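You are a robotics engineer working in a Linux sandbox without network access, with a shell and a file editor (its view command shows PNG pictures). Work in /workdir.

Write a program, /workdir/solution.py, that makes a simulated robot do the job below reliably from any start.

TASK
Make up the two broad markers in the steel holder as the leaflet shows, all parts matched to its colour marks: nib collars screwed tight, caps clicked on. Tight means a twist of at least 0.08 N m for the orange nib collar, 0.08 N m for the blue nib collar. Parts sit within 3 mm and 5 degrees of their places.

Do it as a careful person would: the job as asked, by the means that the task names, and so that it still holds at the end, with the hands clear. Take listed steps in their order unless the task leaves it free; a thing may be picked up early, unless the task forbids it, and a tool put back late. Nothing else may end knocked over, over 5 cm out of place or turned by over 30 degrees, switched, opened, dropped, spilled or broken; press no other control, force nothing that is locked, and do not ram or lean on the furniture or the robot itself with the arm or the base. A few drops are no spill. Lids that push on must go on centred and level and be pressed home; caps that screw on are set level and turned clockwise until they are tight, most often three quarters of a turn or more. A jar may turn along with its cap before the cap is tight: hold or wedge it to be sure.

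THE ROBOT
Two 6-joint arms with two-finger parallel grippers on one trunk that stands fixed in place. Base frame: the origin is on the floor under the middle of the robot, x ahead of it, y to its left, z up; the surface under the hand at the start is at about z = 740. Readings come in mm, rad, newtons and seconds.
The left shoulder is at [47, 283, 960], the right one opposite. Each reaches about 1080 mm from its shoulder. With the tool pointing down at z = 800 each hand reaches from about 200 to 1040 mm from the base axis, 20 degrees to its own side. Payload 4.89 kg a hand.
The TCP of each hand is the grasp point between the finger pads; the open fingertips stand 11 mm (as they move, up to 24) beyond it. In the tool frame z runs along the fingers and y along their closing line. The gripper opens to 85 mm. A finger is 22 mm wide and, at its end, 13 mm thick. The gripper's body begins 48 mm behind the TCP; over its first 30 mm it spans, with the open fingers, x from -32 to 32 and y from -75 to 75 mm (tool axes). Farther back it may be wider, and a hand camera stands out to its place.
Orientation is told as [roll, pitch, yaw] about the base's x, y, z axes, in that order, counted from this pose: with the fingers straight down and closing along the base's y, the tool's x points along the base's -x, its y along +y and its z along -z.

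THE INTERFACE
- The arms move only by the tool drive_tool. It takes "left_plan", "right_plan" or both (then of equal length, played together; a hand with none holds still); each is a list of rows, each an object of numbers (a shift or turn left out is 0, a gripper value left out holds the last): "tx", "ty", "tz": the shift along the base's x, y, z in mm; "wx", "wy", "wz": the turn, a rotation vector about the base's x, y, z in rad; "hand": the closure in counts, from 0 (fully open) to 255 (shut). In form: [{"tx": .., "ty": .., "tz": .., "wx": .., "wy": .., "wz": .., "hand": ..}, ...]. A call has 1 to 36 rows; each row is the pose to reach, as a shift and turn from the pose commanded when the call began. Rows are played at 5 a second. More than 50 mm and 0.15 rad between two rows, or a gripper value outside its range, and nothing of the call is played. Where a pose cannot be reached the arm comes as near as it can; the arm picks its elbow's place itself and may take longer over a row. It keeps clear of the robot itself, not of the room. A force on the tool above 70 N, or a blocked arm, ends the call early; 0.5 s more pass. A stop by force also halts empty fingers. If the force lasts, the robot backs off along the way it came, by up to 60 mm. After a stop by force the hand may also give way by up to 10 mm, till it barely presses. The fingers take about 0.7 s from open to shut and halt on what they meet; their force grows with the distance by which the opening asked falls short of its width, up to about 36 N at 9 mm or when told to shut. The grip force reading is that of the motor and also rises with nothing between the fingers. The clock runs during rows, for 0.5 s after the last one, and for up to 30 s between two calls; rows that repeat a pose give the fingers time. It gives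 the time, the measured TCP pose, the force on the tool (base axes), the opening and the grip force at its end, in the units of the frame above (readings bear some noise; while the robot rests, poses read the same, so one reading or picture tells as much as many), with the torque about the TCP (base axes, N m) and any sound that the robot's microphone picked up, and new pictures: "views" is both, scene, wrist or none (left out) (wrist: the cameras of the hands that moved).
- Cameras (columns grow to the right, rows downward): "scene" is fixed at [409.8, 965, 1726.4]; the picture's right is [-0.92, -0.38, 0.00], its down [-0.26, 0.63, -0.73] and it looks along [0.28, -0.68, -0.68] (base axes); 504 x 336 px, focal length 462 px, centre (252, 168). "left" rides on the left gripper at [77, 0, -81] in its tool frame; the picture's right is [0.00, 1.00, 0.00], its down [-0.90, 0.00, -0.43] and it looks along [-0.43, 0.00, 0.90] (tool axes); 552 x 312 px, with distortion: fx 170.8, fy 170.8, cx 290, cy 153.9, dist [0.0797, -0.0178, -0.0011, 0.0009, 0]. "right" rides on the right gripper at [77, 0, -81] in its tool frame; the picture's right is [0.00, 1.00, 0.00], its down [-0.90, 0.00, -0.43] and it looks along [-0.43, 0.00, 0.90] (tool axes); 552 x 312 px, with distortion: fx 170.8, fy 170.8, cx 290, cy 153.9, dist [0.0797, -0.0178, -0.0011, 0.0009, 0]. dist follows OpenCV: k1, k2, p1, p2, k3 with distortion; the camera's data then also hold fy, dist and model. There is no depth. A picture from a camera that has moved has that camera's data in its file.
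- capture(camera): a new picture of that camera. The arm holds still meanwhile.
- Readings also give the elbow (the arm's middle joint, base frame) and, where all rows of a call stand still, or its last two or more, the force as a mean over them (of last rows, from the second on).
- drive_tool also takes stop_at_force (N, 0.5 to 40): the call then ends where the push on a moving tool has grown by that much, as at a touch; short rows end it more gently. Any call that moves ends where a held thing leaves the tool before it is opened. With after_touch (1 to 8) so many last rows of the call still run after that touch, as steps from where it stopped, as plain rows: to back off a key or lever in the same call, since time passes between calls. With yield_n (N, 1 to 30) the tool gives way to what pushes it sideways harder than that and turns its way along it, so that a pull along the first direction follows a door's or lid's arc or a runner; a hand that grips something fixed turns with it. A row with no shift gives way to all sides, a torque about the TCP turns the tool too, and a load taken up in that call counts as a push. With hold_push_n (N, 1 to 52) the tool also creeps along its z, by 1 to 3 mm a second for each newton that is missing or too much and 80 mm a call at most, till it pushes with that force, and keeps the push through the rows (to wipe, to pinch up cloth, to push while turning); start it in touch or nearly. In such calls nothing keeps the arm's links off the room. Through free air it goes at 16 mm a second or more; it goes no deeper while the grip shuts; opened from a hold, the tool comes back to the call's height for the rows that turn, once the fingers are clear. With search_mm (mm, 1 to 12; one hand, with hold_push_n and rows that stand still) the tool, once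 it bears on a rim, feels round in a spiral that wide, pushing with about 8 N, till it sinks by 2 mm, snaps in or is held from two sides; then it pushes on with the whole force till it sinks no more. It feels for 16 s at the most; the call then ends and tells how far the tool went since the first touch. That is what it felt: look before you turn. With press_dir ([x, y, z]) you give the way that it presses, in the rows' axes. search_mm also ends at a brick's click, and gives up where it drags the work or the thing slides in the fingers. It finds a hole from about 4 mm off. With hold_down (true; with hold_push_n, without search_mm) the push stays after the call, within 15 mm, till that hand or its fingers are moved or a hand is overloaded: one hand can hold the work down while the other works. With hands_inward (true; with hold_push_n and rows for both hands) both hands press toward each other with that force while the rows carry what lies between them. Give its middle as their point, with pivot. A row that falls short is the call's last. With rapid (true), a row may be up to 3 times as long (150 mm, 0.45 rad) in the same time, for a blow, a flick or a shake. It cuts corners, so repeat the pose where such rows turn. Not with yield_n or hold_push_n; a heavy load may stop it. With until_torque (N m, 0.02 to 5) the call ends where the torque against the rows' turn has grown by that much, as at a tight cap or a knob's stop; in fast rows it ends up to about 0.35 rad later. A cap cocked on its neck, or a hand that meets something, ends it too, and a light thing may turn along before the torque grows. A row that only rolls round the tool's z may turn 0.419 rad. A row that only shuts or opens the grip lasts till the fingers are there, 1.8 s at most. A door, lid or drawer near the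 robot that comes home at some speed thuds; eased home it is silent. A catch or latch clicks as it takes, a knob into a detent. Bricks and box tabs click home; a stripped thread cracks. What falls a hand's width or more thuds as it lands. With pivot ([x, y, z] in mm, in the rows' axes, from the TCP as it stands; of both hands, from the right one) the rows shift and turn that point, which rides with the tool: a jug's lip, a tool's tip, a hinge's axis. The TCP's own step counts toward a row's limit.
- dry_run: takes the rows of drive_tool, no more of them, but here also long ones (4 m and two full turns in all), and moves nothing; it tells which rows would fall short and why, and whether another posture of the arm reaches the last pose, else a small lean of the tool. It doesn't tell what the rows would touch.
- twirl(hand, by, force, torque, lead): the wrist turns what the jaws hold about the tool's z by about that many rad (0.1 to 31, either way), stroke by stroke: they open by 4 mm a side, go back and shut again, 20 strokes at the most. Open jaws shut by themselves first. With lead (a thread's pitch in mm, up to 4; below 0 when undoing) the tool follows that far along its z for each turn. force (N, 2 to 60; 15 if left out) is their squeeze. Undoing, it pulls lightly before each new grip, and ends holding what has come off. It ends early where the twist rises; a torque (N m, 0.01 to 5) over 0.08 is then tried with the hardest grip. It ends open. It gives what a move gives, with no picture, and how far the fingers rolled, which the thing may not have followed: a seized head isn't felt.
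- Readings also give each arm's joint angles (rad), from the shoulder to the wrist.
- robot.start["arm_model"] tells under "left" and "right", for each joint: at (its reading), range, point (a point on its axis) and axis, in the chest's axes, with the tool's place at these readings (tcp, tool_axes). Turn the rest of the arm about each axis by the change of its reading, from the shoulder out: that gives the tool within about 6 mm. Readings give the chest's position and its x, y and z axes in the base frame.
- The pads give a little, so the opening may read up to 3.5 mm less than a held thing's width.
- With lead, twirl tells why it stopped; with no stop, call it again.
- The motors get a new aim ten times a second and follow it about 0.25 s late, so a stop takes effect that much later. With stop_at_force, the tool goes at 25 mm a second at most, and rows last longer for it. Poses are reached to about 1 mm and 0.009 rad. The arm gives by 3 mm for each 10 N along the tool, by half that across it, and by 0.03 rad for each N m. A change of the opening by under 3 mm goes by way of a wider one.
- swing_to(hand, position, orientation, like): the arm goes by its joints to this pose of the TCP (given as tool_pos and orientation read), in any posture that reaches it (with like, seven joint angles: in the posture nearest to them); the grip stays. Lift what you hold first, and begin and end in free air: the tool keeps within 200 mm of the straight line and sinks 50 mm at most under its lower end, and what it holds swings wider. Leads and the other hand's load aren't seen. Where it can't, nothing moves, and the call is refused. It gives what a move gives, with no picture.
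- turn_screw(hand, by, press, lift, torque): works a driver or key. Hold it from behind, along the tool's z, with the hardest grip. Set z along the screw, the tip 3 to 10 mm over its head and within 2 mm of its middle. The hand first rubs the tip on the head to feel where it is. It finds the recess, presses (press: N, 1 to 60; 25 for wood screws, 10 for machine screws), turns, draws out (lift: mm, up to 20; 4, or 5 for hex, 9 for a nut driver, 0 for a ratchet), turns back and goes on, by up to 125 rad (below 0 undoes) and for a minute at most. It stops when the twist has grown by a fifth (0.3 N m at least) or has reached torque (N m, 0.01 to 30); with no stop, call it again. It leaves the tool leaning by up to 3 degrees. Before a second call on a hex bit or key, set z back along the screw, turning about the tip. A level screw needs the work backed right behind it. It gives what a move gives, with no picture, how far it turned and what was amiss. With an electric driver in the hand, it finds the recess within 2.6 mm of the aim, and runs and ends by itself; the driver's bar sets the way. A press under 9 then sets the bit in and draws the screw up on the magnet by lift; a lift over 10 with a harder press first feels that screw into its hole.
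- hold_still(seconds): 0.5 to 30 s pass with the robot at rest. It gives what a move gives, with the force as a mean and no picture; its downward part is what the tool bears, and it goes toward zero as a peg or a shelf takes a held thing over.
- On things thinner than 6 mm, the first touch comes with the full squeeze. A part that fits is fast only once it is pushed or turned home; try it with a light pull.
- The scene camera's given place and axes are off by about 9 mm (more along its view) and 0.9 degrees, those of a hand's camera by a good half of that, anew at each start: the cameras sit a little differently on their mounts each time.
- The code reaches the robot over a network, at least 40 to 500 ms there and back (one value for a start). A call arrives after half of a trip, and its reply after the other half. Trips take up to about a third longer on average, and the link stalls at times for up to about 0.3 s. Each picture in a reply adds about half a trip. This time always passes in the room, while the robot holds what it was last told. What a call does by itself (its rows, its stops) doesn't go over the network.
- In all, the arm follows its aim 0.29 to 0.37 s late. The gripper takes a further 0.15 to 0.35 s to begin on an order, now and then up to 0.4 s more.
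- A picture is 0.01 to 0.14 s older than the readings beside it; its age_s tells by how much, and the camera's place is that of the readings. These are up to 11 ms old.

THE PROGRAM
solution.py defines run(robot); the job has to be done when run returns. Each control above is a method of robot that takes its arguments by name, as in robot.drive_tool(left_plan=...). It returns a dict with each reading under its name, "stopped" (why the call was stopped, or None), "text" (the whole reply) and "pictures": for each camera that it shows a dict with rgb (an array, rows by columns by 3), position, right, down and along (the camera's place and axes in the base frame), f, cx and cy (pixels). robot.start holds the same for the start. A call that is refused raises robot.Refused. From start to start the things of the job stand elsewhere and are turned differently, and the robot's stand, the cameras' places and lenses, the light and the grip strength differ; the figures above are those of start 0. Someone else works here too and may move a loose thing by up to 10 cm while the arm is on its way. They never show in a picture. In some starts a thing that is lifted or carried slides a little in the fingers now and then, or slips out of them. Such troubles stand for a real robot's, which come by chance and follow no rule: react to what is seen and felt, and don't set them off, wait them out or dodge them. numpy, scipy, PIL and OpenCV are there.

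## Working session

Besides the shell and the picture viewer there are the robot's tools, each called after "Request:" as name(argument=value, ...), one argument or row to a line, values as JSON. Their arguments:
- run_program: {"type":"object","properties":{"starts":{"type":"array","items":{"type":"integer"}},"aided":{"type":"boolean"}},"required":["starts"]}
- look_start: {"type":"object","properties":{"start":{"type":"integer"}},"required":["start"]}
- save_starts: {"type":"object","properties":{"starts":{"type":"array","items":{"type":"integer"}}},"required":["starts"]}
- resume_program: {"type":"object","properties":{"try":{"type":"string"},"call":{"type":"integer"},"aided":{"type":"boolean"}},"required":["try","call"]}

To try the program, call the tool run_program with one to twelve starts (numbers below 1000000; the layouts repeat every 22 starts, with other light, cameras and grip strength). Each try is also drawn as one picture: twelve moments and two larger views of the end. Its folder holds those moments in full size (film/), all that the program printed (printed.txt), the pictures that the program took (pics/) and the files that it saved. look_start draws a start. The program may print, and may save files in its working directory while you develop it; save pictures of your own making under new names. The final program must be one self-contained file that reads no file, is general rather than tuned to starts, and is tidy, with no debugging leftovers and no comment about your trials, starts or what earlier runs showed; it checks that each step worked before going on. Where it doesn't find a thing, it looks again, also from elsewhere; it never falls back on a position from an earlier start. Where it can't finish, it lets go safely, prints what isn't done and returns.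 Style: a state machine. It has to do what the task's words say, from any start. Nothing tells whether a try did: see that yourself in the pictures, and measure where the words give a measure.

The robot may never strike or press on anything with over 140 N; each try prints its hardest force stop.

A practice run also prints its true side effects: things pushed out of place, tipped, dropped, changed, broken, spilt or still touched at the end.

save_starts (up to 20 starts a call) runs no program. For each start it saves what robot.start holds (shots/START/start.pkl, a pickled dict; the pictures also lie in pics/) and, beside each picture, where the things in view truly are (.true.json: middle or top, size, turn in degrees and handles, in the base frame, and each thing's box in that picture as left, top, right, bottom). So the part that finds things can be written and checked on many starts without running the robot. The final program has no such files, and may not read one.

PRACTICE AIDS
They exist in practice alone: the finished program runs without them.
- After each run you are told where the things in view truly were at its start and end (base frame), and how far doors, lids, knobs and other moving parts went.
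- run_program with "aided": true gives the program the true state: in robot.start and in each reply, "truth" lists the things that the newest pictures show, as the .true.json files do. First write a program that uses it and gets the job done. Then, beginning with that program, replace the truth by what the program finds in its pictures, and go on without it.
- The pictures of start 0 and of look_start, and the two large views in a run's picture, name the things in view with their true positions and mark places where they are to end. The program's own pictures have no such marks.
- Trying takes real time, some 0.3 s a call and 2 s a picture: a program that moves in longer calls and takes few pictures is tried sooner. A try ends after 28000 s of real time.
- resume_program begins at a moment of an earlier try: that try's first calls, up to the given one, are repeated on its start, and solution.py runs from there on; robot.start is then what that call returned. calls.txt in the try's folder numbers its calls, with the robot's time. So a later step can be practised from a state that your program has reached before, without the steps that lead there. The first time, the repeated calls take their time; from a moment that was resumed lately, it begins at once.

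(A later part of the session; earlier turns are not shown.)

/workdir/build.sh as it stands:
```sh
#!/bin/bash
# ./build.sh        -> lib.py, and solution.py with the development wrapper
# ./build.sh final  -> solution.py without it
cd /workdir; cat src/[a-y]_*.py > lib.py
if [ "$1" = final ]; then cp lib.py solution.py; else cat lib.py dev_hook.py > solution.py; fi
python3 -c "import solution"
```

```bash
cd /workdir; for s in 135 139; do echo == $s; awk '/INJECT/{p=1} p' runs/030_start$s/log.txt | cut -c1-200; done
```

```text
== 135
   !!! INJECT pinch blue cap 0
[83s cpu 27] NUDGE blue cap
    #34 drive l 2  [744.2 -22.  906.7] f [ 0.7  0.5 -0.2] gap 85.0  
    #35 drive l 18  [563.8 371.3 992.3] f [-0.1  1.4 -1.1] gap 85.0  
    #36 drive l 8  [ 520.1  469.3 1009.2] f [-0.1  0.   0.7] gap 85.0  
    #37 drive r 17  [ 920.4 -236.9  843.3] f [-0.8  0.8  0.2] gap 85.0  
    #38 drive r 1 {'views': 'wrist'} [ 920.4 -236.9  843.4] f [ 0.3 -0.5  0. ] gap 85.0  pic 18
      .refine blue cap 0.84 [ 915.5 -198.2  755.1]
      .adopt none
      .plan_nudge none
      .plan_nudge right tool [ 915.5 -166.4  768.6] z [0.0, 0.0, -1.0] shift [  -0.1 -130.     0. ]
    #39 drive r 10  [ 915.8 -166.8  804.2] f [-0.9  0.6 -0.1] gap 0.0  
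    #40 drive r 9 {'stop_a': 3} [ 915.5 -166.4  769. ] f [ 0.6  0.7 -0.5] gap 0.0  
    #41 drive r 35 {'stop_a': 6} [ 915.3 -292.9  768.2] f [-0.3 -0.1 -0.9] gap 0.0  
    #42 drive r 2 {'stop_a': 6} [ 915.2 -296.7  768.4] f [ 0.1 -0.5  0.7] gap 0.0  
      = aim-pose [0. 0. 0.]
[164s cpu 64] LOCATE blue cap
    #43 drive r 13  [ 915. -297.  890.] f [ 0.2  0.  -0.5] gap 0.0  
    #44 drive r 18  [ 888.6 -264.5  928.9] f [ 0.2  0.5 -0.1] gap 0.0  
    #45 drive r 1 {'views': 'wrist'} [ 888.6 -264.5  928.9] f [-0.1  0.   0.5] gap 0.0  pic 19
      = orange barrel belief-truth [-0.7  0.4 -0. ] tilt 0/0 age 0
      = blue barrel belief-truth [-0.2  0.9  0.1] tilt 90/90 age 0
      = orange cartridge belief-truth [-0.5  0.4 -0.5] tilt 0/0 age 0
      = blue cartridge belief-truth [-0.6  0.4 -0.5] tilt 0/0 age 0
      = orange collar belief-truth [-0.6  0.2 -0.2] tilt 0/0 age 0
      = blue collar belief-truth [-0.4  0.3  0. ] tilt 0/0 age 0
      = orange cap belief-truth [-0.9  0.3  0.5] tilt 0/0 age 0
      = aim-pose [-0.8  0.7 -0.1]
[173s cpu 64] LOCATE blue cap
    #46 drive r 18  [ 919.7 -290.4  929.4] f [-0.5 -0.3  0.6] gap 0.0  
    #47 drive r 1 {'views': 'wrist'} [ 919.7 -290.4  929.4] f [-0.1  0.7  0.1] gap 0.0  pic 20
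      = orange barrel belief-truth [-0.7  0.4 -0. ] tilt 0/0 age 0
      = blue barrel belief-truth [-0.2  0.9  0.1] tilt 90/90 age 0
      = orange cartridge belief-truth [-0.5  0.4 -0.5] tilt 0/0 age 0
      = blue cartridge belief-truth [-0.6  0.4 -0.5] tilt 0/0 age 0
      = orange collar belief-truth [-0.6  0.2 -0.2] tilt 0/0 age 0
      = blue collar belief-truth [-0.4  0.3  0. ] tilt 0/0 age 0
      = orange cap belief-truth [-0.9  0.3  0.5] tilt 0/0 age 0
      = aim-pose [-0.6 -1.3 -0.5]
[179s cpu 64] LOCATE blue cap
      .find_part blue cap views 2 (array([ 916.4, -330.7,  755. ]), array([-1., -0.,  0.]))
      = orange barrel belief-truth [-0.7  0.4 -0. ] tilt 0/0 age 0
      = blue barrel belief-truth [-0.2  0.9  0.1] tilt 90/90 age 0
      = orange cartridge belief-truth [-0.5  0.4 -0.5] tilt 0/0 age 0
      = blue cartridge belief-truth [-0.6  0.4 -0.5] tilt 0/0 age 0
      = orange collar belief-truth [-0.6  0.2 -0.2] tilt 0/0 age 0
      = blue collar belief-truth [-0.4  0.3  0. ] tilt 0/0 age 0
      = orange cap belief-truth [-0.9  0.3  0.5] tilt 0/0 age 0
      = blue cap belief-truth [-0.6  0.3  0. ] tilt 90/90 age 0
      = aim-pose [-0.6 -1.3 -0.5]
   !!! INJECT pinch blue cap 1
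[179s cpu 65] NUDGE blue cap
    #48 drive r 17  [ 923.6 -343.5  875.9] f [-0.1  0.6  0. ] gap 0.0  
    #49 drive r 12  [ 922.8 -369.7  842.8] f [0.  0.  0.2] gap 0.0  
    #50 drive r 1 {'views': 'wrist'} [ 922.8 -369.7  842.9] f [-0.5  0.   0.4] gap 0.0  pic 21
      .refine blue cap 0.92 [ 916.5 -330.6  755. ]
      .adopt none
      .plan_nudge pinch right tool [ 916.5 -330.6  767.1] z [0.0, 0.0, -1.0] shift [40. -0.  0.]
    #51 drive r 11  [ 917.6 -330.2  800.4] f [-1.1 -0.2 -0.2] gap 50.6  
    #52 drive r 8 {'stop_a': 3} [ 917.1 -331.5  766.1] f [-0.2  0.3 -0.7] gap 50.6  
    #53 drive r 1  [ 917.1 -331.5  766.1] f [-0.1 -0.1 -0.1] gap 36.9  
    #54 drive r 12 {'stop_a': 6} [ 957.  -330.   767.4] f [0.5 0.2 0.2] gap 36.9  
    #55 drive r 1  [ 957.  -330.   767.5] f [ 0.1  0.4 -0.6] gap 51.5  
      = aim-pose [0. 0. 0.]
[201s cpu 66] LOCATE blue cap
    #56 drive r 13  [ 956.7 -329.6  889.1] f [-0.2  0.3 -0.4] gap 51.5  
    #57 drive r 18  [ 910.2 -331.6  928.9] f [ 0.7  0.  -1. ] gap 51.5  
    #58 drive r 1 {'views': 'wrist'} [ 910.2 -331.6  928.9] f [ 0.1  0.3 -0.6] gap 51.5  pic 22
      = orange barrel belief-truth [-0.7  0.4 -0. ] tilt 0/0 age 0
      = blue barrel belief-truth [-0.2  0.9  0.1] tilt 90/90 age 0
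      = orange cartridge belief-truth [-0.5  0.4 -0.5] tilt 0/0 age 0
      = blue cartridge belief-truth [-0.6  0.4 -0.5] tilt 0/0 age 0
      = orange collar belief-truth [-0.6  0.2 -0.2] tilt 0/0 age 0
      = blue collar belief-truth [-0.4  0.3  0. ] tilt 0/0 age 0
      = orange cap belief-truth [-0.9  0.3  0.5] tilt 0/0 age 0
      = aim-pose [-1.6  0.9 -0.2]
[210s cpu 66] LOCATE blue cap
    #59 drive r 18  [ 940.9 -358.8  928.8] f [ 0.5  0.6 -0.3] gap 51.5  
    #60 drive r 1 {'views': 'wrist'} [ 940.9 -358.8  928.9] f [ 0.9 -0.8  0. ] gap 51.5  pic 23
      = orange barrel belief-truth [-0.7  0.4 -0. ] tilt 0/0 age 0
      = blue barrel belief-truth [-0.2  0.9  0.1] tilt 90/90 age 0
      = orange cartridge belief-truth [-0.5  0.4 -0.5] tilt 0/0 age 0
      = blue cartridge belief-truth [-0.6  0.4 -0.5] tilt 0/0 age 0
      = orange collar belief-truth [-0.6  0.2 -0.2] tilt 0/0 age 0
      = blue collar belief-truth [-0.4  0.3  0. ] tilt 0/0 age 0
      = orange cap belief-truth [-0.9  0.3  0.5] tilt 0/0 age 0
      = aim-pose [-0.9 -0.5  0. ]
[216s cpu 66] LOCATE blue cap
      .find_part blue cap views 2 (array([ 955.7, -328.6,  755.1]), array([ 1., -0.,  0.]))
      = orange barrel belief-truth [-0.7  0.4 -0. ] tilt 0/0 age 0
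      = blue barrel belief-truth [-0.2  0.9  0.1] tilt 90/90 age 0
      = orange cartridge belief-truth [-0.5  0.4 -0.5] tilt 0/0 age 0
      = blue cartridge belief-truth [-0.6  0.4 -0.5] tilt 0/0 age 0
      = orange collar belief-truth [-0.6  0.2 -0.2] tilt 0/0 age 0
      = blue collar belief-truth [-0.4  0.3  0. ] tilt 0/0 age 0
      = orange cap belief-truth [-0.9  0.3  0.5] tilt 0/0 age 0
      = blue cap belief-truth [-1.3  0.4  0.1] tilt 90/90 age 0
      = aim-pose [-0.9 -0.5  0. ]
[216s cpu 67] FINISH blue cap
    #61 drive r 2  [ 942.4 -359.2  932.2] f [ 0.8 -0.1 -0.3] gap 51.5  
    #62 drive r 18  [ 521.5 -469.3 1009. ] f [-0.6 -0.7  0.2] gap 51.5  
      = blue cap belief-truth [-1.3  0.4  0.1] tilt 90/90 age 0
      = aim-pose [-2.5 -0.5  1. ]
>>> not done: orange barrel, blue barrel, orange cartridge, blue cartridge, orange collar, blue collar, orange cap, blue cap
== 139
   !!! INJECT pinch blue cap 0
[80s cpu 30] NUDGE blue cap
    #38 drive l 16  [864.  137.2 842.5] f [-0.4  0.  -0.7] gap 85.3  
    #39 drive l 1 {'views': 'wrist'} [864.1 137.1 842.6] f [-0.2  0.5 -0.2] gap 85.3  pic 18
      .refine blue cap 0.84 [856.2 175.4 755.7]
      .adopt none
      .plan_nudge none
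      .plan_nudge left tool [892.4 168.4 772.8] z [-0.0, -0.56, -0.83] shift [-49.4  49.6   0. ]
    #40 drive l 18  [878.4 154.1 822.7] f [ 0.4 -0.3 -0.4] gap 0.0  
    #41 drive l 19  [893.3 168.4 800.8] f [ 0.6 -0.2  0. ] gap 0.0  
    #42 drive l 7 {'stop_a': 3} [892.5 168.5 771.6] f [-0.1  0.6 -0.5] gap 0.0  
    #43 drive l 20 {'stop_a': 6} [843.2 217.9 772.6] f [ 0.1 -0.2  0.3] gap 0.0  
      = aim-pose [0. 0. 0.]
[150s cpu 54] LOCATE blue cap
    #44 drive l 13  [843.1 218.1 895.8] f [-0.4  0.4  0.8] gap 0.0  
    #45 drive l 18  [813.2 204.7 897.5] f [0.1 0.4 0.2] gap 0.0  
    #46 drive l 9  [803.5 200.6 928.6] f [-0.4 -0.2  0.7] gap 0.0  
    #47 drive l 1 {'views': 'wrist'} [803.5 200.6 928.6] f [ 0.7  0.3 -0.1] gap 0.0  pic 19
      = orange barrel belief-truth [-0.6 -0.3  0.6] tilt 0/0 age 0
      = blue barrel belief-truth [-0.7 -0.1  0.6] tilt 0/0 age 0
      = orange cartridge belief-truth [-0.5 -0.7  0. ] tilt 0/0 age 0
      = blue cartridge belief-truth [-0.7 -0.7  0. ] tilt 0/0 age 0
      = orange collar belief-truth [-0.5 -0.7  0.5] tilt 0/0 age 0
      = blue collar belief-truth [-1.2 -1.   0.8] tilt 111/111 age 0
      = orange cap belief-truth [-0.6 -0.7  1. ] tilt 0/0 age 0
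      = aim-pose [ 0.2  0.1 -0.3]
[161s cpu 54] LOCATE blue cap
    #48 drive l 18  [835.3 173.1 928.7] f [-0.3 -0.5 -0.5] gap 0.0  
    #49 drive l 1 {'views': 'wrist'} [835.3 173.1 928.8] f [ 1.4  0.1 -0.7] gap 0.0  pic 20
      = orange barrel belief-truth [-0.6 -0.3  0.6] tilt 0/0 age 0
      = blue barrel belief-truth [-0.7 -0.1  0.6] tilt 0/0 age 0
      = orange cartridge belief-truth [-0.5 -0.7  0. ] tilt 0/0 age 0
      = blue cartridge belief-truth [-0.7 -0.7  0. ] tilt 0/0 age 0
      = orange collar belief-truth [-0.5 -0.7  0.5] tilt 0/0 age 0
      = blue collar belief-truth [-1.2 -1.   0.8] tilt 111/111 age 0
      = orange cap belief-truth [-0.6 -0.7  1. ] tilt 0/0 age 0
      = aim-pose [-0.4 -0.8 -0.1]
[166s cpu 54] LOCATE blue cap
      .find_part blue cap views 2 (array([811.4, 178.6, 755.6]), array([-0.2,  1. ,  0. ]))
      = orange barrel belief-truth [-0.6 -0.3  0.6] tilt 0/0 age 0
      = blue barrel belief-truth [-0.7 -0.1  0.6] tilt 0/0 age 0
      = orange cartridge belief-truth [-0.5 -0.7  0. ] tilt 0/0 age 0
      = blue cartridge belief-truth [-0.7 -0.7  0. ] tilt 0/0 age 0
      = orange collar belief-truth [-0.5 -0.7  0.5] tilt 0/0 age 0
      = blue collar belief-truth [-1.2 -1.   0.8] tilt 111/111 age 0
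      = orange cap belief-truth [-0.6 -0.7  1. ] tilt 0/0 age 0
      = blue cap belief-truth [-0.6 -1.4  0.6] tilt 90/90 age 0
      = aim-pose [-0.4 -0.8 -0.1]
   !!! INJECT pinch blue cap 1
[166s cpu 55] NUDGE blue cap
    #50 drive l 17  [824.1 151.3 875.3] f [-0.2 -0.3  1.6] gap 0.0  
    #51 drive l 12  [818.3 139.4 843.9] f [-0.6 -1.  -0.4] gap 0.0  
    #52 drive l 1 {'views': 'wrist'} [818.4 139.4 844. ] f [-1.2  0.7  0.3] gap 0.0  pic 21
      .refine blue cap 0.89 [811.3 179.  755.6]
      .adopt none
      .plan_nudge none
      .plan_nudge left tool [776.  167.6 772.2] z [-0.0, -0.34, -0.94] shift [28.3 28.3  0. ]
    #53 drive l 18  [780.9 164.2 814.7] f [ 0.7 -0.5 -0.3] gap 0.0  
    #54 drive l 7  [775.8 167.1 802.2] f [ 0.9 -0.1 -0.9] gap 0.0  
    #55 drive l 8 {'stop_a': 3} [776.5 167.1 772.6] f [-0.2  0.4 -0.3] gap 0.0  
    #56 drive l 12 {'stop_a': 6} [803.6 196.7 773.1] f [ 0.5 -0.2  0.4] gap 0.0  
      = aim-pose [0. 0. 0.]
[211s cpu 79] LOCATE blue cap
    #57 drive l 13  [804.5 196.1 893.7] f [ 0.5  0.3 -0.2] gap 0.0  
    #58 drive l 12  [798.5 192.1 927.9] f [ 0.1 -0.5  0.4] gap 0.0  
    #59 drive l 1 {'views': 'wrist'} [798.5 192.1 927.9] f [ 0.5 -0.2  0.3] gap 0.0  pic 22
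      = orange barrel belief-truth [-0.6 -0.3  0.6] tilt 0/0 age 0
      = blue barrel belief-truth [-0.7 -0.1  0.6] tilt 0/0 age 0
      = orange cartridge belief-truth [-0.5 -0.7  0. ] tilt 0/0 age 0
      = blue cartridge belief-truth [-0.7 -0.7  0. ] tilt 0/0 age 0
      = orange collar belief-truth [-0.5 -0.7  0.5] tilt 0/0 age 0
      = blue collar belief-truth [-1.2 -1.   0.8] tilt 111/111 age 0
      = orange cap belief-truth [-0.6 -0.7  1. ] tilt 0/0 age 0
      = aim-pose [-0.8  1.4  0.4]
[218s cpu 80] LOCATE blue cap
    #60 drive l 18  [828.6 163.5 928.1] f [ 0.5  0.1 -0.2] gap 0.0  
    #61 drive l 1 {'views': 'wrist'} [828.6 163.5 928. ] f [ 0.1 -0.9  0.5] gap 0.0  pic 23
      = orange barrel belief-truth [-0.6 -0.3  0.6] tilt 0/0 age 0
      = blue barrel belief-truth [-0.7 -0.1  0.6] tilt 0/0 age 0
      = orange cartridge belief-truth [-0.5 -0.7  0. ] tilt 0/0 age 0
      = blue cartridge belief-truth [-0.7 -0.7  0. ] tilt 0/0 age 0
      = orange collar belief-truth [-0.5 -0.7  0.5] tilt 0/0 age 0
      = blue collar belief-truth [-1.2 -1.   0.8] tilt 111/111 age 0
      = orange cap belief-truth [-0.6 -0.7  1. ] tilt 0/0 age 0
      = aim-pose [0.4 1.8 0.3]
[224s cpu 80] LOCATE blue cap
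      .find_part blue cap views 2 (array([834.6, 188.5, 755.6]), array([-0.3,  1. ,  0. ]))
      = orange barrel belief-truth [-0.6 -0.3  0.6] tilt 0/0 age 0
      = blue barrel belief-truth [-0.7 -0.1  0.6] tilt 0/0 age 0
      = orange cartridge belief-truth [-0.5 -0.7  0. ] tilt 0/0 age 0
      = blue cartridge belief-truth [-0.7 -0.7  0. ] tilt 0/0 age 0
      = orange collar belief-truth [-0.5 -0.7  0.5] tilt 0/0 age 0
      = blue collar belief-truth [-1.2 -1.   0.8] tilt 111/111 age 0
      = orange cap belief-truth [-0.6 -0.7  1. ] tilt 0/0 age 0
      = blue cap belief-truth [-0.4 -1.5  0.6] tilt 90/90 age 0
      = aim-pose [0.4 1.8 0.3]
[224s cpu 80] FINISH blue cap
    #62 drive l 2  [828.6 163.4 930.2] f [ 0.5  0.2 -1.3] gap 0.0  
    #63 drive l 18  [ 520.9  468.3 1008.9] f [-1.  -0.5  0.2] gap 0.0  
      = blue cap belief-truth [-0.4 -1.5  0.6] tilt 90/90 age 0
      = aim-pose [-1.   0.9  0.9]
>>> not done: orange barrel, blue barrel, orange cartridge, blue cartridge, orange collar, blue collar, orange cap, blue cap
```

```bash
cd /workdir; cat src/c_view.py src/d_fit.py; ./build.sh
```

```text
# ---------------------------------------------------------------- pictures

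COLOUR_AXES = {"orange": (1.0, -1.5, 0.5), "blue": (-0.6, -0.3, 0.9)}
COLOUR_RAMPS = {"orange": (0.14, 0.27), "blue": (0.12, 0.30)}


class Camera:
    """What is learnt about one hand camera: its white balance and how it sits on its mount."""

    def __init__(self):
        self.gains = None
        self.error = np.zeros(6)

    def balance(self, rgb):
        image = rgb.astype(np.float32)
        if self.gains is None:
            pixels = image.reshape(-1, 3) + 1
            ratios = pixels / pixels[:, 1:2]
            grey = (np.abs(np.log(ratios)).max(1) < 0.23) & (pixels.min(1) > 70) & (pixels.max(1) < 240)
            self.gains = 1 / np.median(ratios[grey], 0) if grey.sum() > 500 else np.ones(3)
        return image * self.gains.astype(np.float32)


def camera_pose(picture):
    u, _, vt = np.linalg.svd(np.c_[picture["right"], picture["down"], picture["along"]])
    return frame(u @ vt, picture["position"])


class View:
    """One picture of a hand camera with its colour maps and the part of it that the hand leaves free."""

    def __init__(self, picture, camera, tool, gap):
        self.camera, self.picture, self.tool = camera, picture, tool
        self.given = camera_pose(picture)
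        self.image = camera.balance(picture["rgb"])
        self.height, self.width = self.image.shape[:2]
        self.lit = np.clip((self.image.max(2) - 40) / 30, 0, 1)
        self.strength, self.mask = {}, {}
        for colour in COLOURS:
            low, high = COLOUR_RAMPS[colour]
            self.strength[colour] = self.image @ np.float32(COLOUR_AXES[colour])
            self.mask[colour] = np.clip((self.strength[colour] / (self.image.max(2) + 12) - low) / (high - low), 0, 1)
        self.update_pose()
        self.free = np.ones((self.height, self.width), np.float32)
        for low, high in finger_boxes(gap):
            self.paint(self.free, carry(tool, box_corners(low, high)), 0)
        self.bare = self.free.copy()  # free of known parts as well

    def update_pose(self):
        self.pose = self.given @ frame(turn(self.camera.error[3:]), self.camera.error[:3])
        self.eye = self.pose[:3, 3]

    def flatten(self, points):
        """Points on the ideal image plane; those behind the camera land far outside the picture."""
        local = (points - self.eye) @ self.pose[:3, :3]
        return np.clip(local[..., :2] / np.maximum(local[..., 2:], 1.0), -2.2, 2.2)

    def project(self, points):
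        flat = self.flatten(points)
        x, y = flat[..., 0], flat[..., 1]
        k1, k2, p1, p2, k3 = self.picture.get("dist", np.zeros(5))
        r2 = np.minimum(x * x + y * y, 3.6)
        radial = 1 + r2 * (k1 + r2 * (k2 + r2 * k3))
        flat[..., 0], flat[..., 1] = (x * radial + 2 * p1 * x * y + p2 * (r2 + 2 * x * x),
                                      y * radial + 2 * p2 * x * y + p1 * (r2 + 2 * y * y))
        picture = self.picture
        return flat * (picture["f"], picture.get("fy", picture["f"])) + (picture["cx"], picture["cy"])

    def scale(self, point):
        """Pixels per mm at a point."""
        return self.picture["f"] / max((point - self.eye) @ self.pose[:3, 2], 1.0)

    def sees(self, points):
        return sample(self.free, self.project(points)) > 0.9

    def paint(self, canvas, points, value):
        fill_hull(canvas, self.project(points), value)

    def paint_out(self, canvas, part):
        for corners, _ in part.shape.pieces:
            self.paint(canvas, carry(part.pose, corners), 0)


def fill_hull(canvas, pixels, value):
    cv2.fillConvexPoly(canvas, cv2.convexHull(np.rint(pixels * 16).astype(np.int32)), value, cv2.LINE_8, 4)


def sample(image, pixels, method=cv2.INTER_LINEAR):
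    """Image values at any array of pixel positions; zero outside the picture."""
    flat = pixels.reshape(-1, 2).astype(np.float32)
    padded = np.resize(flat, (max(1, -(-len(flat) // 256)), 256, 2))
    values = cv2.remap(image, padded, None, method, borderMode=cv2.BORDER_CONSTANT)
    return values.ravel()[:len(flat)].reshape(pixels.shape[:-1])


def find_drops(image, pixels, normals, reach):
    """Offset and size of the steepest drop of the image along each normal."""
    steps = np.arange(-reach - 1, reach + 1.01, 0.25)
    profile = sample(image, pixels[:, None] + steps[:, None] * normals[:, None], cv2.INTER_CUBIC)
    drop, places = profile[:, :-6] - profile[:, 6:], steps[3:-3]
    peak = np.where((drop[:, 1:-1] >= drop[:, :-2]) & (drop[:, 1:-1] > drop[:, 2:]), drop[:, 1:-1], 0)
    best = (peak * (1 - 0.4 * (places[1:-1] / reach) ** 2)).argmax(1)
    rows = np.arange(len(best))
    before, middle, after = (drop[rows, best + k] for k in range(3))
    fraction = np.clip(0.5 * (before - after) / np.minimum(before - 2 * middle + after, -1e-6), -1, 1)
    return places[best + 1] + 0.25 * fraction, peak[rows, best]


def image_normals(view, points, tangents):
    """Pixels of the points, and the unit normals to the right of their tangents in the picture."""
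    pixels = view.project(points)
    along = unit(view.project(points + 0.1 * tangents) - pixels + 1e-9)
    return pixels, np.c_[-along[:, 1], along[:, 0]]


# ---------------------------------------------------------------- the holder

def rim_samples(centre, half, count, outward):
    """Points round a rectangle on the holder's top, with tangents that keep the steel on their left."""
    corners = rectangle(*half)[::-outward] + centre
    following = np.roll(corners, -1, 0)
    share = np.linspace(0.15, 0.85, count)[:, None, None]
    points = (corners + share * (following - corners)).reshape(-1, 2)
    tangents = np.tile(unit(following - corners), (count, 1))
    return np.c_[points, np.full(len(points), -BEVEL_DEPTH)], -np.c_[tangents, np.zeros(len(points))]


class Holder:
    """The steel holder. Its frame lies in the middle of its top, x pointing away from the colour marks."""

    def __init__(self, place, orange_side):
        self.place = np.array(place, float)
        self.socket_y = {"orange": SOCKET_SPACING / 2 * orange_side, "blue": -SOCKET_SPACING / 2 * orange_side}
        rims = [(rim_samples((0, 0), HOLDER_TOP_HALF, 12, 1), 2)]
        for colour, y in self.socket_y.items():
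            rims.append((rim_samples((0, y), (SOCKET_HALF, SOCKET_HALF), 6, -1), 2))
            rims.append((rim_samples((MARK_X, y), MARK_HALF, 6, -1), 0 if colour == "blue" else 2))
        self.points = np.vstack([rim[0] for rim, _ in rims])
        self.tangents = np.vstack([rim[1] for rim, _ in rims])
        self.channels = np.concatenate([np.full(len(rim[0]), channel) for rim, channel in rims])

    @property
    def pose(self):
        return frame(turn(Z * self.place[3]), self.place[:3])

    def seat(self, colour, kind):
        """The pose in which a part belongs."""
        return self.pose @ frame(origin=(0, self.socket_y[colour], SHAPES[kind].seat))

    def mark(self, colour):
        """The corners of a colour mark."""
        return carry(self.pose, np.c_[rectangle(*MARK_HALF) + (MARK_X, self.socket_y[colour]), np.zeros(4)])

    def shown(self, view):
        """The share of the holder's edges that a view should show."""
        return sample(view.bare, view.project(carry(self.pose, self.points))).mean()

    def best_shift(self, view, reach):
        """The shift in the picture that lays the holder's edges best onto the edges seen."""
        pose = self.pose
        pixels, normals = image_normals(view, carry(pose, self.points), self.tangents @ pose[:3, :3].T)
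        shifts = lattice(range(-reach, reach + 1), range(-reach, reach + 1))
        total = np.zeros(len(shifts))
        for channel in (0, 2):
            chosen = self.channels == channel
            image, places = np.ascontiguousarray(view.image[..., channel]), pixels[chosen] + shifts[:, None]
            drop = sample(image, places - 1.2 * normals[chosen]) - sample(image, places + 1.2 * normals[chosen])
            total += (np.clip(drop, -10, 40) * sample(view.bare, places + 1.2 * normals[chosen])).sum(1)
        return shifts[total.argmax()], total.max() / len(pixels) / 40

    def match(self, view, reach, shift=0.0):
        """Pairs the holder's edge points with edges in the picture."""
        pose = self.pose
        pixels, normals = image_normals(view, carry(pose, self.points), self.tangents @ pose[:3, :3].T)
        pixels += shift
        offsets, drops = np.zeros((2, len(pixels)))
        for channel in (0, 2):
            chosen = self.channels == channel
            image = np.ascontiguousarray(view.image[..., channel])
            offsets[chosen], drops[chosen] = find_drops(image, pixels[chosen], normals[chosen], reach)
        good = (drops > 15) & (sample(view.bare, pixels + [[[-2]], [[reach + 1]]] * normals) > 0.9).all(0)
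        return self.points[good], (pixels + offsets[:, None] * normals)[good], normals[good]

    def adjust(self, views, cameras=(), reaches=(3, 2, 1.5), shifts=None, spread=(20, 20, 6, 0.3)):
        """Fits the holder's place, and the mounts of the given cameras, to the views.

        Returns the share of the edge points that fit in each view."""
        guess = self.place.copy()

        def residuals(values):
            self.place = values[:4]
            for camera, error in zip(cameras, values[4:].reshape(-1, 6)):
                camera.error = error
            pose, errors = self.pose, []
            for view, (points, found, normals) in zip(views, matches):
                view.update_pose()
                errors.append(((view.project(carry(pose, points)) - found) * normals).sum(1))
            return errors

        def weighted(values):
            errors = np.concatenate(residuals(values)) / tolerance
            mounts = values[4:].reshape(-1, 6) / MOUNT_SPREAD
            robust = np.sign(errors) * np.sqrt(np.log1p(errors ** 2))
            return np.r_[0.4 * robust, (values[:4] - guess) / spread, mounts.ravel()]

        for step, reach in enumerate(reaches):
            offsets = shifts if shifts is not None and step == 0 else [0.0] * len(views)
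            matches = [self.match(view, reach, shift) for view, shift in zip(views, offsets)]
            tolerance = max(0.3, reach ** 2 / 10)
            start = np.concatenate([self.place] + [camera.error for camera in cameras])
            fitted = residuals(least_squares(weighted, start, x_scale="jac", max_nfev=25).x)
        return np.array([(np.abs(errors) < 0.7).sum() / len(self.points) for errors in fitted])


def spot_holder(views):
    """Looks for the pair of colour marks beside two sockets; returns the holder or None."""
    height = TABLE_GUESS - TABLE_LEVEL
    grid = np.stack(np.meshgrid(np.arange(400.0, 1100, 2), np.arange(-600.0, 600, 2), [height]), -1)[:, :, 0]
    guesses = []
    for view in views:
        pixels, spots = view.project(grid), []
        for colour in COLOURS:
            plan = (sample(view.mask[colour], pixels) > 0.5).astype(np.uint8)
            _, _, stats, centres = cv2.connectedComponentsWithStats(plan)
            spots.append([grid[0, 0, :2] + 2 * c for c, s in zip(centres, stats) if 20 < s[cv2.CC_STAT_AREA] < 300])
        for orange, blue in itertools.product(*spots):
            if abs(np.linalg.norm(orange - blue) - SOCKET_SPACING) < 10:
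                for side in (1, -1):
                    across = unit(orange - blue) * side
                    ahead = np.array([across[1], -across[0]])
                    holder = Holder([*((orange + blue) / 2 - MARK_X * ahead), height, np.arctan2(*ahead[::-1])], side)
                    guesses.append((holder, view, *holder.best_shift(view, 5)))
    best, best_share = None, 0.45
    for holder, view, shift, _ in sorted(guesses, key=lambda guess: -guess[3])[:6]:
        share = holder.adjust([view], shifts=[shift], spread=(20, 20, 15, 0.3))[0]
        if share > best_share:
            best, best_share = holder, share
    return best


def fit_mounts(holder, views):
    """Fits the cameras' mounts and the holder's place together; returns the share of fitting edges per view."""
    cameras = list({id(view.camera): view.camera for view in views}.values())
    for _ in range(2):
        found = [holder.best_shift(view, 10) for view in views]
        usable = [k for k, (_, score) in enumerate(found) if score > 0.3]
        if usable:
            holder.adjust([views[k] for k in usable], cameras, (4, 3, 2), [found[k][0] for k in usable])
        for view in views:
            view.update_pose()
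    return holder.adjust(views, cameras, (2, 1.5))


# ---------------------------------------------------------------- fitting parts to pictures

def in_sight(view, points, solids):
    """Which of the points no solid hides from the camera."""
    reach = np.clip(np.linalg.norm(view.eye - points[0]), 10, 420)
    rays = points[:, None] + unit(view.eye - points)[:, None] * np.arange(2.0, reach, 7)[:, None]
    clear = np.ones(len(points), bool)
    for solid in solids:
        if solid.distance(rays[0]).min() < 110:
            clear &= (solid.distance(rays) > 0).all(1)
    return clear


def colour_edges(view, shape, pose):
    """Points on the borders of the shape's coloured areas as the camera would see them.

    Gives the points in the shape's frame, their pixels, and normals that lead out of the colour."""
    eye = carry(inverse(pose), view.eye)
    patches = []
    far_first = sorted(shape.pieces, key=lambda piece: -max(piece[0][0, 2] - eye[2], eye[2] - piece[0][-1, 2]))
    for corners, coloured in far_first:
        patches.append((corners, coloured))
        if coloured:
            patches += [(label, False) for label in shape.labels if (eye - label[0])[:2] @ label.mean(0)[:2] > 0]
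    canvas = np.zeros((view.height, view.width), np.uint8)
    found = []
    for number, (corners, _) in enumerate(patches, 1):
        pixels = view.project(carry(pose, corners))
        fill_hull(canvas, pixels, number)
        flat = np.float32(view.flatten(carry(pose, corners)))
        ring = cv2.convexHull(flat, clockwise=True, returnPoints=False).ravel()
        ring = np.r_[ring, ring[0]]
        lengths = np.r_[0, np.cumsum(np.linalg.norm(np.diff(pixels[ring], axis=0), axis=1) + 1e-6)]
        stations = np.arange(0.7, lengths[-1], max(2.0, lengths[-1] / 90))
        segment = np.searchsorted(lengths, stations) - 1
        start, run = corners[ring[segment]], corners[ring[segment + 1]] - corners[ring[segment]]
        share = (stations - lengths[segment]) / np.diff(lengths)[segment]
        found.append(np.c_[start + share[:, None] * run, run, np.full(len(run), number)])
    points, runs, numbers = np.split(np.vstack(found), (3, 6), 1)
    pixels, normals = image_normals(view, carry(pose, points), unit(runs + 1e-9) @ pose[:3, :3].T)
    inside, outside = (sample(canvas, pixels + side * normals, cv2.INTER_NEAREST) for side in (-1.5, 1.5))
    coloured = np.array([False] + [coloured for _, coloured in patches])
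    real = (inside == numbers[:, 0]) & (outside < inside) & (coloured[inside] != coloured[outside])
    return points[real], pixels[real], (normals * np.where(coloured[inside], 1, -1)[:, None])[real]


def fit_part(part, views, spread, solids=(), axes=np.eye(3), reaches=(3, 2, 1.5), grip_point=None):
    """Moves the part's pose onto the colour edges in the views.

    spread says how freely it may shift along and turn about the given axes. A part in the fingers
    turns about its grip point.
    Returns the share of its visible edge points that fit, and how many were visible."""
    moves = np.kron(np.eye(2), axes) * spread
    total, share, expected = np.zeros(6), 0.0, 0
    for reach in reaches:
        slopes, errors, expected = [np.zeros((0, 6))], [np.zeros(0)], 0
        pivot = part.middle if grip_point is None else grip_point
        for view in views:
            points, pixels, normals = colour_edges(view, part.shape, part.pose)
            points = carry(part.pose, points)
            area = view.free if grip_point is None else np.ones_like(view.free)
            visible = (sample(area, pixels + 2 * normals) > 0.9) & (sample(area, pixels - 2 * normals) > 0.9)
            if not visible.any():
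                continue
            visible &= in_sight(view, points, solids)
            expected += visible.sum()
            offsets, drops = find_drops(view.strength[part.colour], pixels, normals, reach)
            inner = pixels + (offsets[:, None] - 1.5) * normals
            good = visible & (drops > 7) & (sample(view.mask[part.colour], inner) > sample(view.lit, inner) - 0.7)
            points, pixels, normals = points[good], pixels[good], normals[good]
            motion = moves[:3].T[:, None] + np.cross(moves[3:].T[:, None], points - pivot)
            slopes.append(((view.project(points + 0.01 * motion) - pixels) * normals).sum(2).T * 100)
            errors.append(offsets[good])
        slopes, errors, step = np.vstack(slopes), np.concatenate(errors), np.zeros(6)
        for tolerance in (reach, reach / 2, reach / 3, reach / 3):
            weights = 1 / (1 + ((errors - slopes @ step) / tolerance) ** 2)
            step = np.linalg.solve(slopes.T * weights @ slopes + np.eye(6), slopes.T * weights @ errors - total)
        total += step
        move = moves @ step
        part.pose = shifted(turned(part.pose, move[3:], pivot), move[:3])
        share = (np.abs(errors - slopes @ step) < 0.9).sum() / max(expected, 1)
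    return share, expected


def best_fit(part, poses, views, spread, **options):
    """Fits the part from each of several poses; returns the best share of fitting edges and its pose."""
    fits = []
    for pose in poses:
        trial = Part(part.colour, part.kind, pose)
        share, count = fit_part(trial, views, spread, **options)
        fits.append((share * count / (count + 8), trial.pose))
    return max(fits, key=lambda fit: fit[0])
```

Request:
run_program(
  starts=[140,141,142,143,144,145,146,147,148,149,150,151],
)

```text
start 140: the program ran to its end; ended at 822 s after 248 calls; force stops 0; side effects: none; picture: runs/031_start140/film.png
truly, at the start (base frame, mm): orange marker barrel middle [849.0, -53.0, 793.0], turned 149.0 degrees; orange ink cartridge middle [841.0, 43.0, 798.0], turned -90.0 degrees; blue marker barrel middle [764.0, 363.0, 756.0], turned 164.0 degrees; blue ink cartridge middle [841.0, 107.0, 798.0], turned -90.0 degrees; orange nib collar middle [692.0, 363.0, 755.0], turned -4.0 degrees; orange broad marker cap middle [944.0, 50.0, 758.0], turned -155.0 degrees; blue nib collar middle [662.0, 132.0, 775.0], turned -101.0 degrees; blue broad marker cap middle [930.0, -31.0, 758.0], turned 148.0 degrees; steel marker holder middle [726.0, 75.0, 766.0], turned -90.0 degrees; marker project board middle [766.0, 75.0, 757.0], turned -90.0 degrees
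truly, at the end (base frame, mm): orange marker barrel middle [726.0, 115.0, 801.0], turned 89.0 degrees; blue marker barrel middle [726.0, 35.0, 801.0], turned 88.0 degrees; orange nib collar middle [726.0, 115.0, 863.0], turned -28.0 degrees; orange broad marker cap middle [726.0, 115.0, 879.0], turned -131.0 degrees; blue nib collar middle [726.0, 35.0, 863.0], turned -89.0 degrees; blue broad marker cap middle [726.0, 35.0, 879.0], turned 124.0 degrees
both markers are made up
clock 822 calls 248 pics 63 cpu 87

start 141: the program ran to its end; ended at 1247 s after 365 calls; force stops 1, the hardest at 70 N; side effects: none; picture: runs/031_start141/film.png
truly, at the start (base frame, mm): orange marker barrel middle [647.0, -89.0, 793.0], turned -164.0 degrees; orange ink cartridge middle [841.0, -57.0, 798.0], turned -90.0 degrees; blue marker barrel middle [962.0, 78.0, 756.0], turned -171.0 degrees; blue ink cartridge middle [841.0, 7.0, 798.0], turned -90.0 degrees; orange nib collar middle [877.0, 272.0, 753.0], turned -154.0 degrees; orange broad marker cap middle [620.0, -149.0, 758.0], turned -161.0 degrees; blue nib collar middle [802.0, -303.0, 767.0], turned -150.0 degrees; blue broad marker cap middle [783.0, 299.0, 758.0], turned 135.0 degrees; steel marker holder middle [726.0, -25.0, 766.0], turned -90.0 degrees; marker project board middle [766.0, -25.0, 757.0], turned -90.0 degrees
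truly, at the end (base frame, mm): orange marker barrel middle [726.0, 15.0, 801.0], turned -91.0 degrees; blue marker barrel middle [725.0, -65.0, 801.0], turned -91.0 degrees; orange nib collar middle [726.0, 15.0, 863.0], turned 96.0 degrees; orange broad marker cap middle [726.0, 15.0, 879.0], turned -160.0 degrees; blue nib collar middle [725.0, -65.0, 863.0], turned -159.0 degrees; blue broad marker cap middle [725.0, -65.0, 879.0], turned -12.0 degrees
transfer: the orange barrel left the fingers
transfer: the right arm was stopped: stopped in row 5 (right hand): the force on the tool passed its limit at 70 N (the readings are from after the stop); the commanded pose is now the measured one
the orange barrel has slid in the fingers
the orange barrel has slid in the fingers
transfer: the blue cap left the fingers
both markers are made up
clock 1247 calls 365 pics 78 cpu 113

start 142: the program ran to its end; ended at 801 s after 265 calls; force stops 0; side effects: none; picture: runs/031_start142/film.png
truly, at the start (base frame, mm): orange marker barrel middle [654.0, 171.0, 793.0], turned -75.0 degrees; orange ink cartridge middle [841.0, -57.0, 798.0], turned -90.0 degrees; blue marker barrel middle [825.0, 267.0, 785.0], turned -175.0 degrees; blue ink cartridge middle [841.0, 7.0, 798.0], turned -90.0 degrees; orange nib collar middle [877.0, 6.0, 775.0], turned -174.0 degrees; orange broad marker cap middle [823.0, 60.0, 766.0], turned 78.0 degrees; blue nib collar middle [761.0, -313.0, 767.0], turned 112.0 degrees; blue broad marker cap middle [618.0, -6.0, 762.0], turned -128.0 degrees; steel marker holder middle [726.0, -25.0, 766.0], turned -90.0 degrees; marker project board middle [766.0, -25.0, 757.0], turned -90.0 degrees
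truly, at the end (base frame, mm): orange marker barrel middle [726.0, 14.0, 801.0], turned -91.0 degrees; blue marker barrel middle [725.0, -66.0, 801.0], turned 89.0 degrees; orange nib collar middle [726.0, 14.0, 863.0], turned 174.0 degrees; orange broad marker cap middle [726.0, 14.0, 879.0], turned 132.0 degrees; blue nib collar middle [725.0, -66.0, 863.0], turned 121.0 degrees; blue broad marker cap middle [725.0, -66.0, 879.0], turned -135.0 degrees
both markers are made up
clock 801 calls 265 pics 63 cpu 84

start 143: the program ran to its end; ended at 786 s after 258 calls; force stops 0; side effects: none; picture: runs/031_start143/film.png
truly, at the start (base frame, mm): orange marker barrel middle [929.0, 147.0, 785.0], turned 9.0 degrees; orange ink cartridge middle [841.0, -7.0, 798.0], turned -90.0 degrees; blue marker barrel middle [640.0, 107.0, 793.0], turned -107.0 degrees; blue ink cartridge middle [841.0, 57.0, 798.0], turned -90.0 degrees; orange nib collar middle [805.0, 247.0, 775.0], turned 6.0 degrees; orange broad marker cap middle [889.0, 13.0, 766.0], turned 179.0 degrees; blue nib collar middle [784.0, -110.0, 775.0], turned -115.0 degrees; blue broad marker cap middle [854.0, -160.0, 766.0], turned 158.0 degrees; steel marker holder middle [726.0, 25.0, 766.0], turned -90.0 degrees; marker project board middle [766.0, 25.0, 757.0], turned -90.0 degrees
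truly, at the end (base frame, mm): orange marker barrel middle [726.0, 64.0, 801.0], turned 0.0 degrees; blue marker barrel middle [726.0, -16.0, 801.0], turned 179.0 degrees; orange nib collar middle [726.0, 64.0, 863.0], turned 14.0 degrees; orange broad marker cap middle [726.0, 64.0, 879.0], turned -169.0 degrees; blue nib collar middle [726.0, -16.0, 863.0], turned -136.0 degrees; blue broad marker cap middle [726.0, -16.0, 879.0], turned 149.0 degrees
both markers are made up
clock 786 calls 258 pics 63 cpu 79

start 144: the program ran to its end; ended at 934 s after 302 calls; force stops 0; side effects: none; picture: runs/031_start144/film.png
truly, at the start (base frame, mm): orange marker barrel middle [766.0, 217.0, 793.0], turned 11.0 degrees; orange ink cartridge middle [841.0, 43.0, 798.0], turned -90.0 degrees; blue marker barrel middle [771.0, 282.0, 793.0], turned 17.0 degrees; blue ink cartridge middle [841.0, 107.0, 798.0], turned -90.0 degrees; orange nib collar middle [718.0, 394.0, 767.0], turned 23.0 degrees; orange broad marker cap middle [667.0, 52.0, 766.0], turned 87.0 degrees; blue nib collar middle [789.0, 37.0, 775.0], turned -178.0 degrees; blue broad marker cap middle [801.0, 115.0, 766.0], turned -87.0 degrees; steel marker holder middle [726.0, 75.0, 766.0], turned -90.0 degrees; marker project board middle [766.0, 75.0, 757.0], turned -90.0 degrees
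truly, at the end (base frame, mm): orange marker barrel middle [727.0, 115.0, 801.0], turned 89.0 degrees; blue marker barrel middle [726.0, 35.0, 801.0], turned -1.0 degrees; orange nib collar middle [727.0, 115.0, 863.0], turned 17.0 degrees; orange broad marker cap middle [727.0, 115.0, 879.0], turned 108.0 degrees; blue nib collar middle [726.0, 35.0, 863.0], turned -179.0 degrees; blue broad marker cap middle [726.0, 35.0, 879.0], turned 77.0 degrees
the blue barrel has slid in the fingers
the orange cap is no longer where it was
transfer: the orange cap left the fingers
transfer: the orange cap left the fingers
both markers are made up
clock 934 calls 302 pics 77 cpu 102

start 145: the program ran to its end; ended at 742 s after 269 calls; force stops 0; side effects: none; picture: runs/031_start145/film.png
truly, at the start (base frame, mm): orange marker barrel middle [879.0, -283.0, 756.0], turned 179.0 degrees; orange ink cartridge middle [891.0, -7.0, 798.0], turned -90.0 degrees; blue marker barrel middle [715.0, 205.0, 793.0], turned -64.0 degrees; blue ink cartridge middle [891.0, 57.0, 798.0], turned -90.0 degrees; orange nib collar middle [917.0, 116.0, 775.0], turned -102.0 degrees; orange broad marker cap middle [973.0, -15.0, 758.0], turned 42.0 degrees; blue nib collar middle [866.0, -86.0, 775.0], turned -78.0 degrees; blue broad marker cap middle [915.0, 278.0, 755.0], turned 3.0 degrees; steel marker holder middle [776.0, 25.0, 766.0], turned -90.0 degrees; marker project board middle [816.0, 25.0, 757.0], turned -90.0 degrees
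truly, at the end (base frame, mm): orange marker barrel middle [776.0, 64.0, 801.0], turned -91.0 degrees; blue marker barrel middle [775.0, -15.0, 801.0], turned 178.0 degrees; orange nib collar middle [776.0, 64.0, 863.0], turned -138.0 degrees; orange broad marker cap middle [776.0, 64.0, 879.0], turned 32.0 degrees; blue nib collar middle [775.0, -15.0, 863.0], turned -92.0 degrees; blue broad marker cap middle [775.0, -15.0, 879.0], turned -49.0 degrees
both markers are made up
clock 742 calls 269 pics 63 cpu 81

start 146: the program ran to its end; ended at 753 s after 254 calls; force stops 0; side effects: none; picture: runs/031_start146/film.png
truly, at the start (base frame, mm): orange marker barrel middle [610.0, -100.0, 785.0], turned -126.0 degrees; orange ink cartridge middle [841.0, -57.0, 798.0], turned -90.0 degrees; blue marker barrel middle [830.0, 82.0, 793.0], turned 76.0 degrees; blue ink cartridge middle [841.0, 7.0, 798.0], turned -90.0 degrees; orange nib collar middle [660.0, 182.0, 775.0], turned -92.0 degrees; orange broad marker cap middle [761.0, -178.0, 766.0], turned -74.0 degrees; blue nib collar middle [932.0, 48.0, 767.0], turned 77.0 degrees; blue broad marker cap middle [772.0, 114.0, 766.0], turned 113.0 degrees; steel marker holder middle [726.0, -25.0, 766.0], turned -90.0 degrees; marker project board middle [766.0, -25.0, 757.0], turned -90.0 degrees
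truly, at the end (base frame, mm): orange marker barrel middle [726.0, 15.0, 801.0], turned -92.0 degrees; blue marker barrel middle [725.0, -65.0, 801.0], turned 0.0 degrees; orange nib collar middle [726.0, 15.0, 863.0], turned -92.0 degrees; orange broad marker cap middle [726.0, 15.0, 879.0], turned -88.0 degrees; blue nib collar middle [725.0, -65.0, 863.0], turned 97.0 degrees; blue broad marker cap middle [725.0, -65.0, 879.0], turned 133.0 degrees
the orange barrel has slid in the fingers
both markers are made up
clock 752 calls 254 pics 63 cpu 81

start 147: the program ran to its end; ended at 644 s after 225 calls; force stops 0; side effects: none; picture: runs/031_start147/film.png
truly, at the start (base frame, mm): orange marker barrel middle [798.0, 38.0, 793.0], turned -109.0 degrees; orange ink cartridge middle [841.0, 43.0, 798.0], turned -90.0 degrees; blue marker barrel middle [675.0, 248.0, 793.0], turned -108.0 degrees; blue ink cartridge middle [841.0, 107.0, 798.0], turned -90.0 degrees; orange nib collar middle [609.0, 122.0, 767.0], turned 103.0 degrees; orange broad marker cap middle [795.0, -37.0, 766.0], turned -80.0 degrees; blue nib collar middle [724.0, -60.0, 775.0], turned -28.0 degrees; blue broad marker cap middle [725.0, 366.0, 758.0], turned 70.0 degrees; steel marker holder middle [726.0, 75.0, 766.0], turned -90.0 degrees; marker project board middle [766.0, 75.0, 757.0], turned -90.0 degrees
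truly, at the end (base frame, mm): orange marker barrel middle [726.0, 114.0, 801.0], turned -91.0 degrees; blue marker barrel middle [726.0, 34.0, 801.0], turned 179.0 degrees; orange nib collar middle [726.0, 114.0, 863.0], turned 116.0 degrees; orange broad marker cap middle [726.0, 114.0, 879.0], turned -77.0 degrees; blue nib collar middle [726.0, 34.0, 863.0], turned 0.0 degrees; blue broad marker cap middle [726.0, 34.0, 879.0], turned 59.0 degrees
both markers are made up
clock 644 calls 225 pics 63 cpu 76

start 148: the program ran to its end; ended at 861 s after 299 calls; force stops 0; side effects: none; picture: runs/031_start148/film.png
truly, at the start (base frame, mm): orange marker barrel middle [655.0, -197.0, 793.0], turned -2.0 degrees; orange ink cartridge middle [841.0, -7.0, 798.0], turned -90.0 degrees; blue marker barrel middle [942.0, 49.0, 756.0], turned 128.0 degrees; blue ink cartridge middle [841.0, 57.0, 798.0], turned -90.0 degrees; orange nib collar middle [723.0, 237.0, 775.0], turned 5.0 degrees; orange broad marker cap middle [653.0, 174.0, 766.0], turned 121.0 degrees; blue nib collar middle [612.0, 111.0, 767.0], turned 7.0 degrees; blue broad marker cap middle [852.0, 114.0, 766.0], turned 149.0 degrees; steel marker holder middle [726.0, 25.0, 766.0], turned -90.0 degrees; marker project board middle [766.0, 25.0, 757.0], turned -90.0 degrees
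truly, at the end (base frame, mm): orange marker barrel middle [727.0, 65.0, 801.0], turned -1.0 degrees; blue marker barrel middle [726.0, -15.0, 801.0], turned -1.0 degrees; orange nib collar middle [727.0, 65.0, 863.0], turned 15.0 degrees; orange broad marker cap middle [727.0, 65.0, 879.0], turned 130.0 degrees; blue nib collar middle [726.0, -15.0, 863.0], turned 16.0 degrees; blue broad marker cap middle [726.0, -15.0, 879.0], turned -126.0 degrees
transfer: the orange cap left the fingers
both markers are made up
clock 861 calls 299 pics 71 cpu 94

start 149: the program ran to its end; ended at 731 s after 257 calls; force stops 0; side effects: none; picture: runs/031_start149/film.png
truly, at the start (base frame, mm): orange marker barrel middle [973.0, 239.0, 785.0], turned 22.0 degrees; orange ink cartridge middle [891.0, 93.0, 798.0], turned -90.0 degrees; blue marker barrel middle [708.0, 211.0, 793.0], turned -13.0 degrees; blue ink cartridge middle [891.0, 157.0, 798.0], turned -90.0 degrees; orange nib collar middle [939.0, 301.0, 775.0], turned 105.0 degrees; orange broad marker cap middle [690.0, 144.0, 766.0], turned 29.0 degrees; blue nib collar middle [660.0, -17.0, 767.0], turned 93.0 degrees; blue broad marker cap middle [822.0, -80.0, 766.0], turned 116.0 degrees; steel marker holder middle [776.0, 125.0, 766.0], turned -90.0 degrees
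truly, at the end (base frame, mm): orange marker barrel middle [777.0, 164.0, 801.0], turned -2.0 degrees; blue marker barrel middle [775.0, 84.0, 801.0], turned -91.0 degrees; orange nib collar middle [777.0, 164.0, 863.0], turned 104.0 degrees; orange broad marker cap middle [777.0, 164.0, 879.0], turned 72.0 degrees; blue nib collar middle [775.0, 84.0, 863.0], turned 103.0 degrees; blue broad marker cap middle [775.0, 84.0, 879.0], turned 137.0 degrees
the orange barrel has slid in the fingers
both markers are made up
clock 730 calls 257 pics 63 cpu 68

start 150: the program ran to its end; ended at 693 s after 232 calls; force stops 0; side effects: none; picture: runs/031_start150/film.png
truly, at the start (base frame, mm): orange marker barrel middle [892.0, 101.0, 793.0], turned -54.0 degrees; orange ink cartridge middle [841.0, 43.0, 798.0], turned -90.0 degrees; blue marker barrel middle [752.0, 197.0, 793.0], turned -107.0 degrees; blue ink cartridge middle [841.0, 107.0, 798.0], turned -90.0 degrees; orange nib collar middle [652.0, -21.0, 775.0], turned -1.0 degrees; orange broad marker cap middle [850.0, -15.0, 766.0], turned 178.0 degrees; blue nib collar middle [747.0, -151.0, 775.0], turned 95.0 degrees; blue broad marker cap middle [676.0, 304.0, 766.0], turned 64.0 degrees; steel marker holder middle [726.0, 75.0, 766.0], turned -90.0 degrees; marker project board middle [766.0, 75.0, 757.0], turned -90.0 degrees
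truly, at the end (base frame, mm): orange marker barrel middle [726.0, 115.0, 801.0], turned -90.0 degrees; blue marker barrel middle [725.0, 34.0, 801.0], turned 89.0 degrees; orange nib collar middle [726.0, 115.0, 863.0], turned 30.0 degrees; orange broad marker cap middle [726.0, 115.0, 879.0], turned 93.0 degrees; blue nib collar middle [725.0, 34.0, 863.0], turned 88.0 degrees; blue broad marker cap middle [725.0, 34.0, 879.0], turned 55.0 degrees
both markers are made up
clock 693 calls 232 pics 63 cpu 76

start 151: the program ran to its end; ended at 826 s after 254 calls; force stops 0; side effects: none; picture: runs/031_start151/film.png
truly, at the start (base frame, mm): orange marker barrel middle [833.0, -293.0, 793.0], turned 42.0 degrees; orange ink cartridge middle [841.0, -107.0, 798.0], turned -90.0 degrees; blue marker barrel middle [659.0, -153.0, 793.0], turned 167.0 degrees; blue ink cartridge middle [841.0, -43.0, 798.0], turned -90.0 degrees; orange nib collar middle [832.0, 150.0, 775.0], turned -32.0 degrees; orange broad marker cap middle [620.0, 6.0, 758.0], turned 14.0 degrees; blue nib collar middle [881.0, -59.0, 775.0], turned -62.0 degrees; blue broad marker cap middle [614.0, -65.0, 755.0], turned -93.0 degrees; steel marker holder middle [726.0, -75.0, 766.0], turned -90.0 degrees; marker project board middle [766.0, -75.0, 757.0], turned -90.0 degrees
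truly, at the end (base frame, mm): orange marker barrel middle [726.0, -36.0, 801.0], turned -1.0 degrees; blue marker barrel middle [726.0, -115.0, 801.0], turned 90.0 degrees; orange nib collar middle [726.0, -36.0, 863.0], turned -18.0 degrees; orange broad marker cap middle [726.0, -36.0, 879.0], turned 18.0 degrees; blue nib collar middle [726.0, -115.0, 863.0], turned -58.0 degrees; blue broad marker cap middle [726.0, -115.0, 879.0], turned 146.0 degrees
both markers are made up
clock 826 calls 254 pics 63 cpu 79
```

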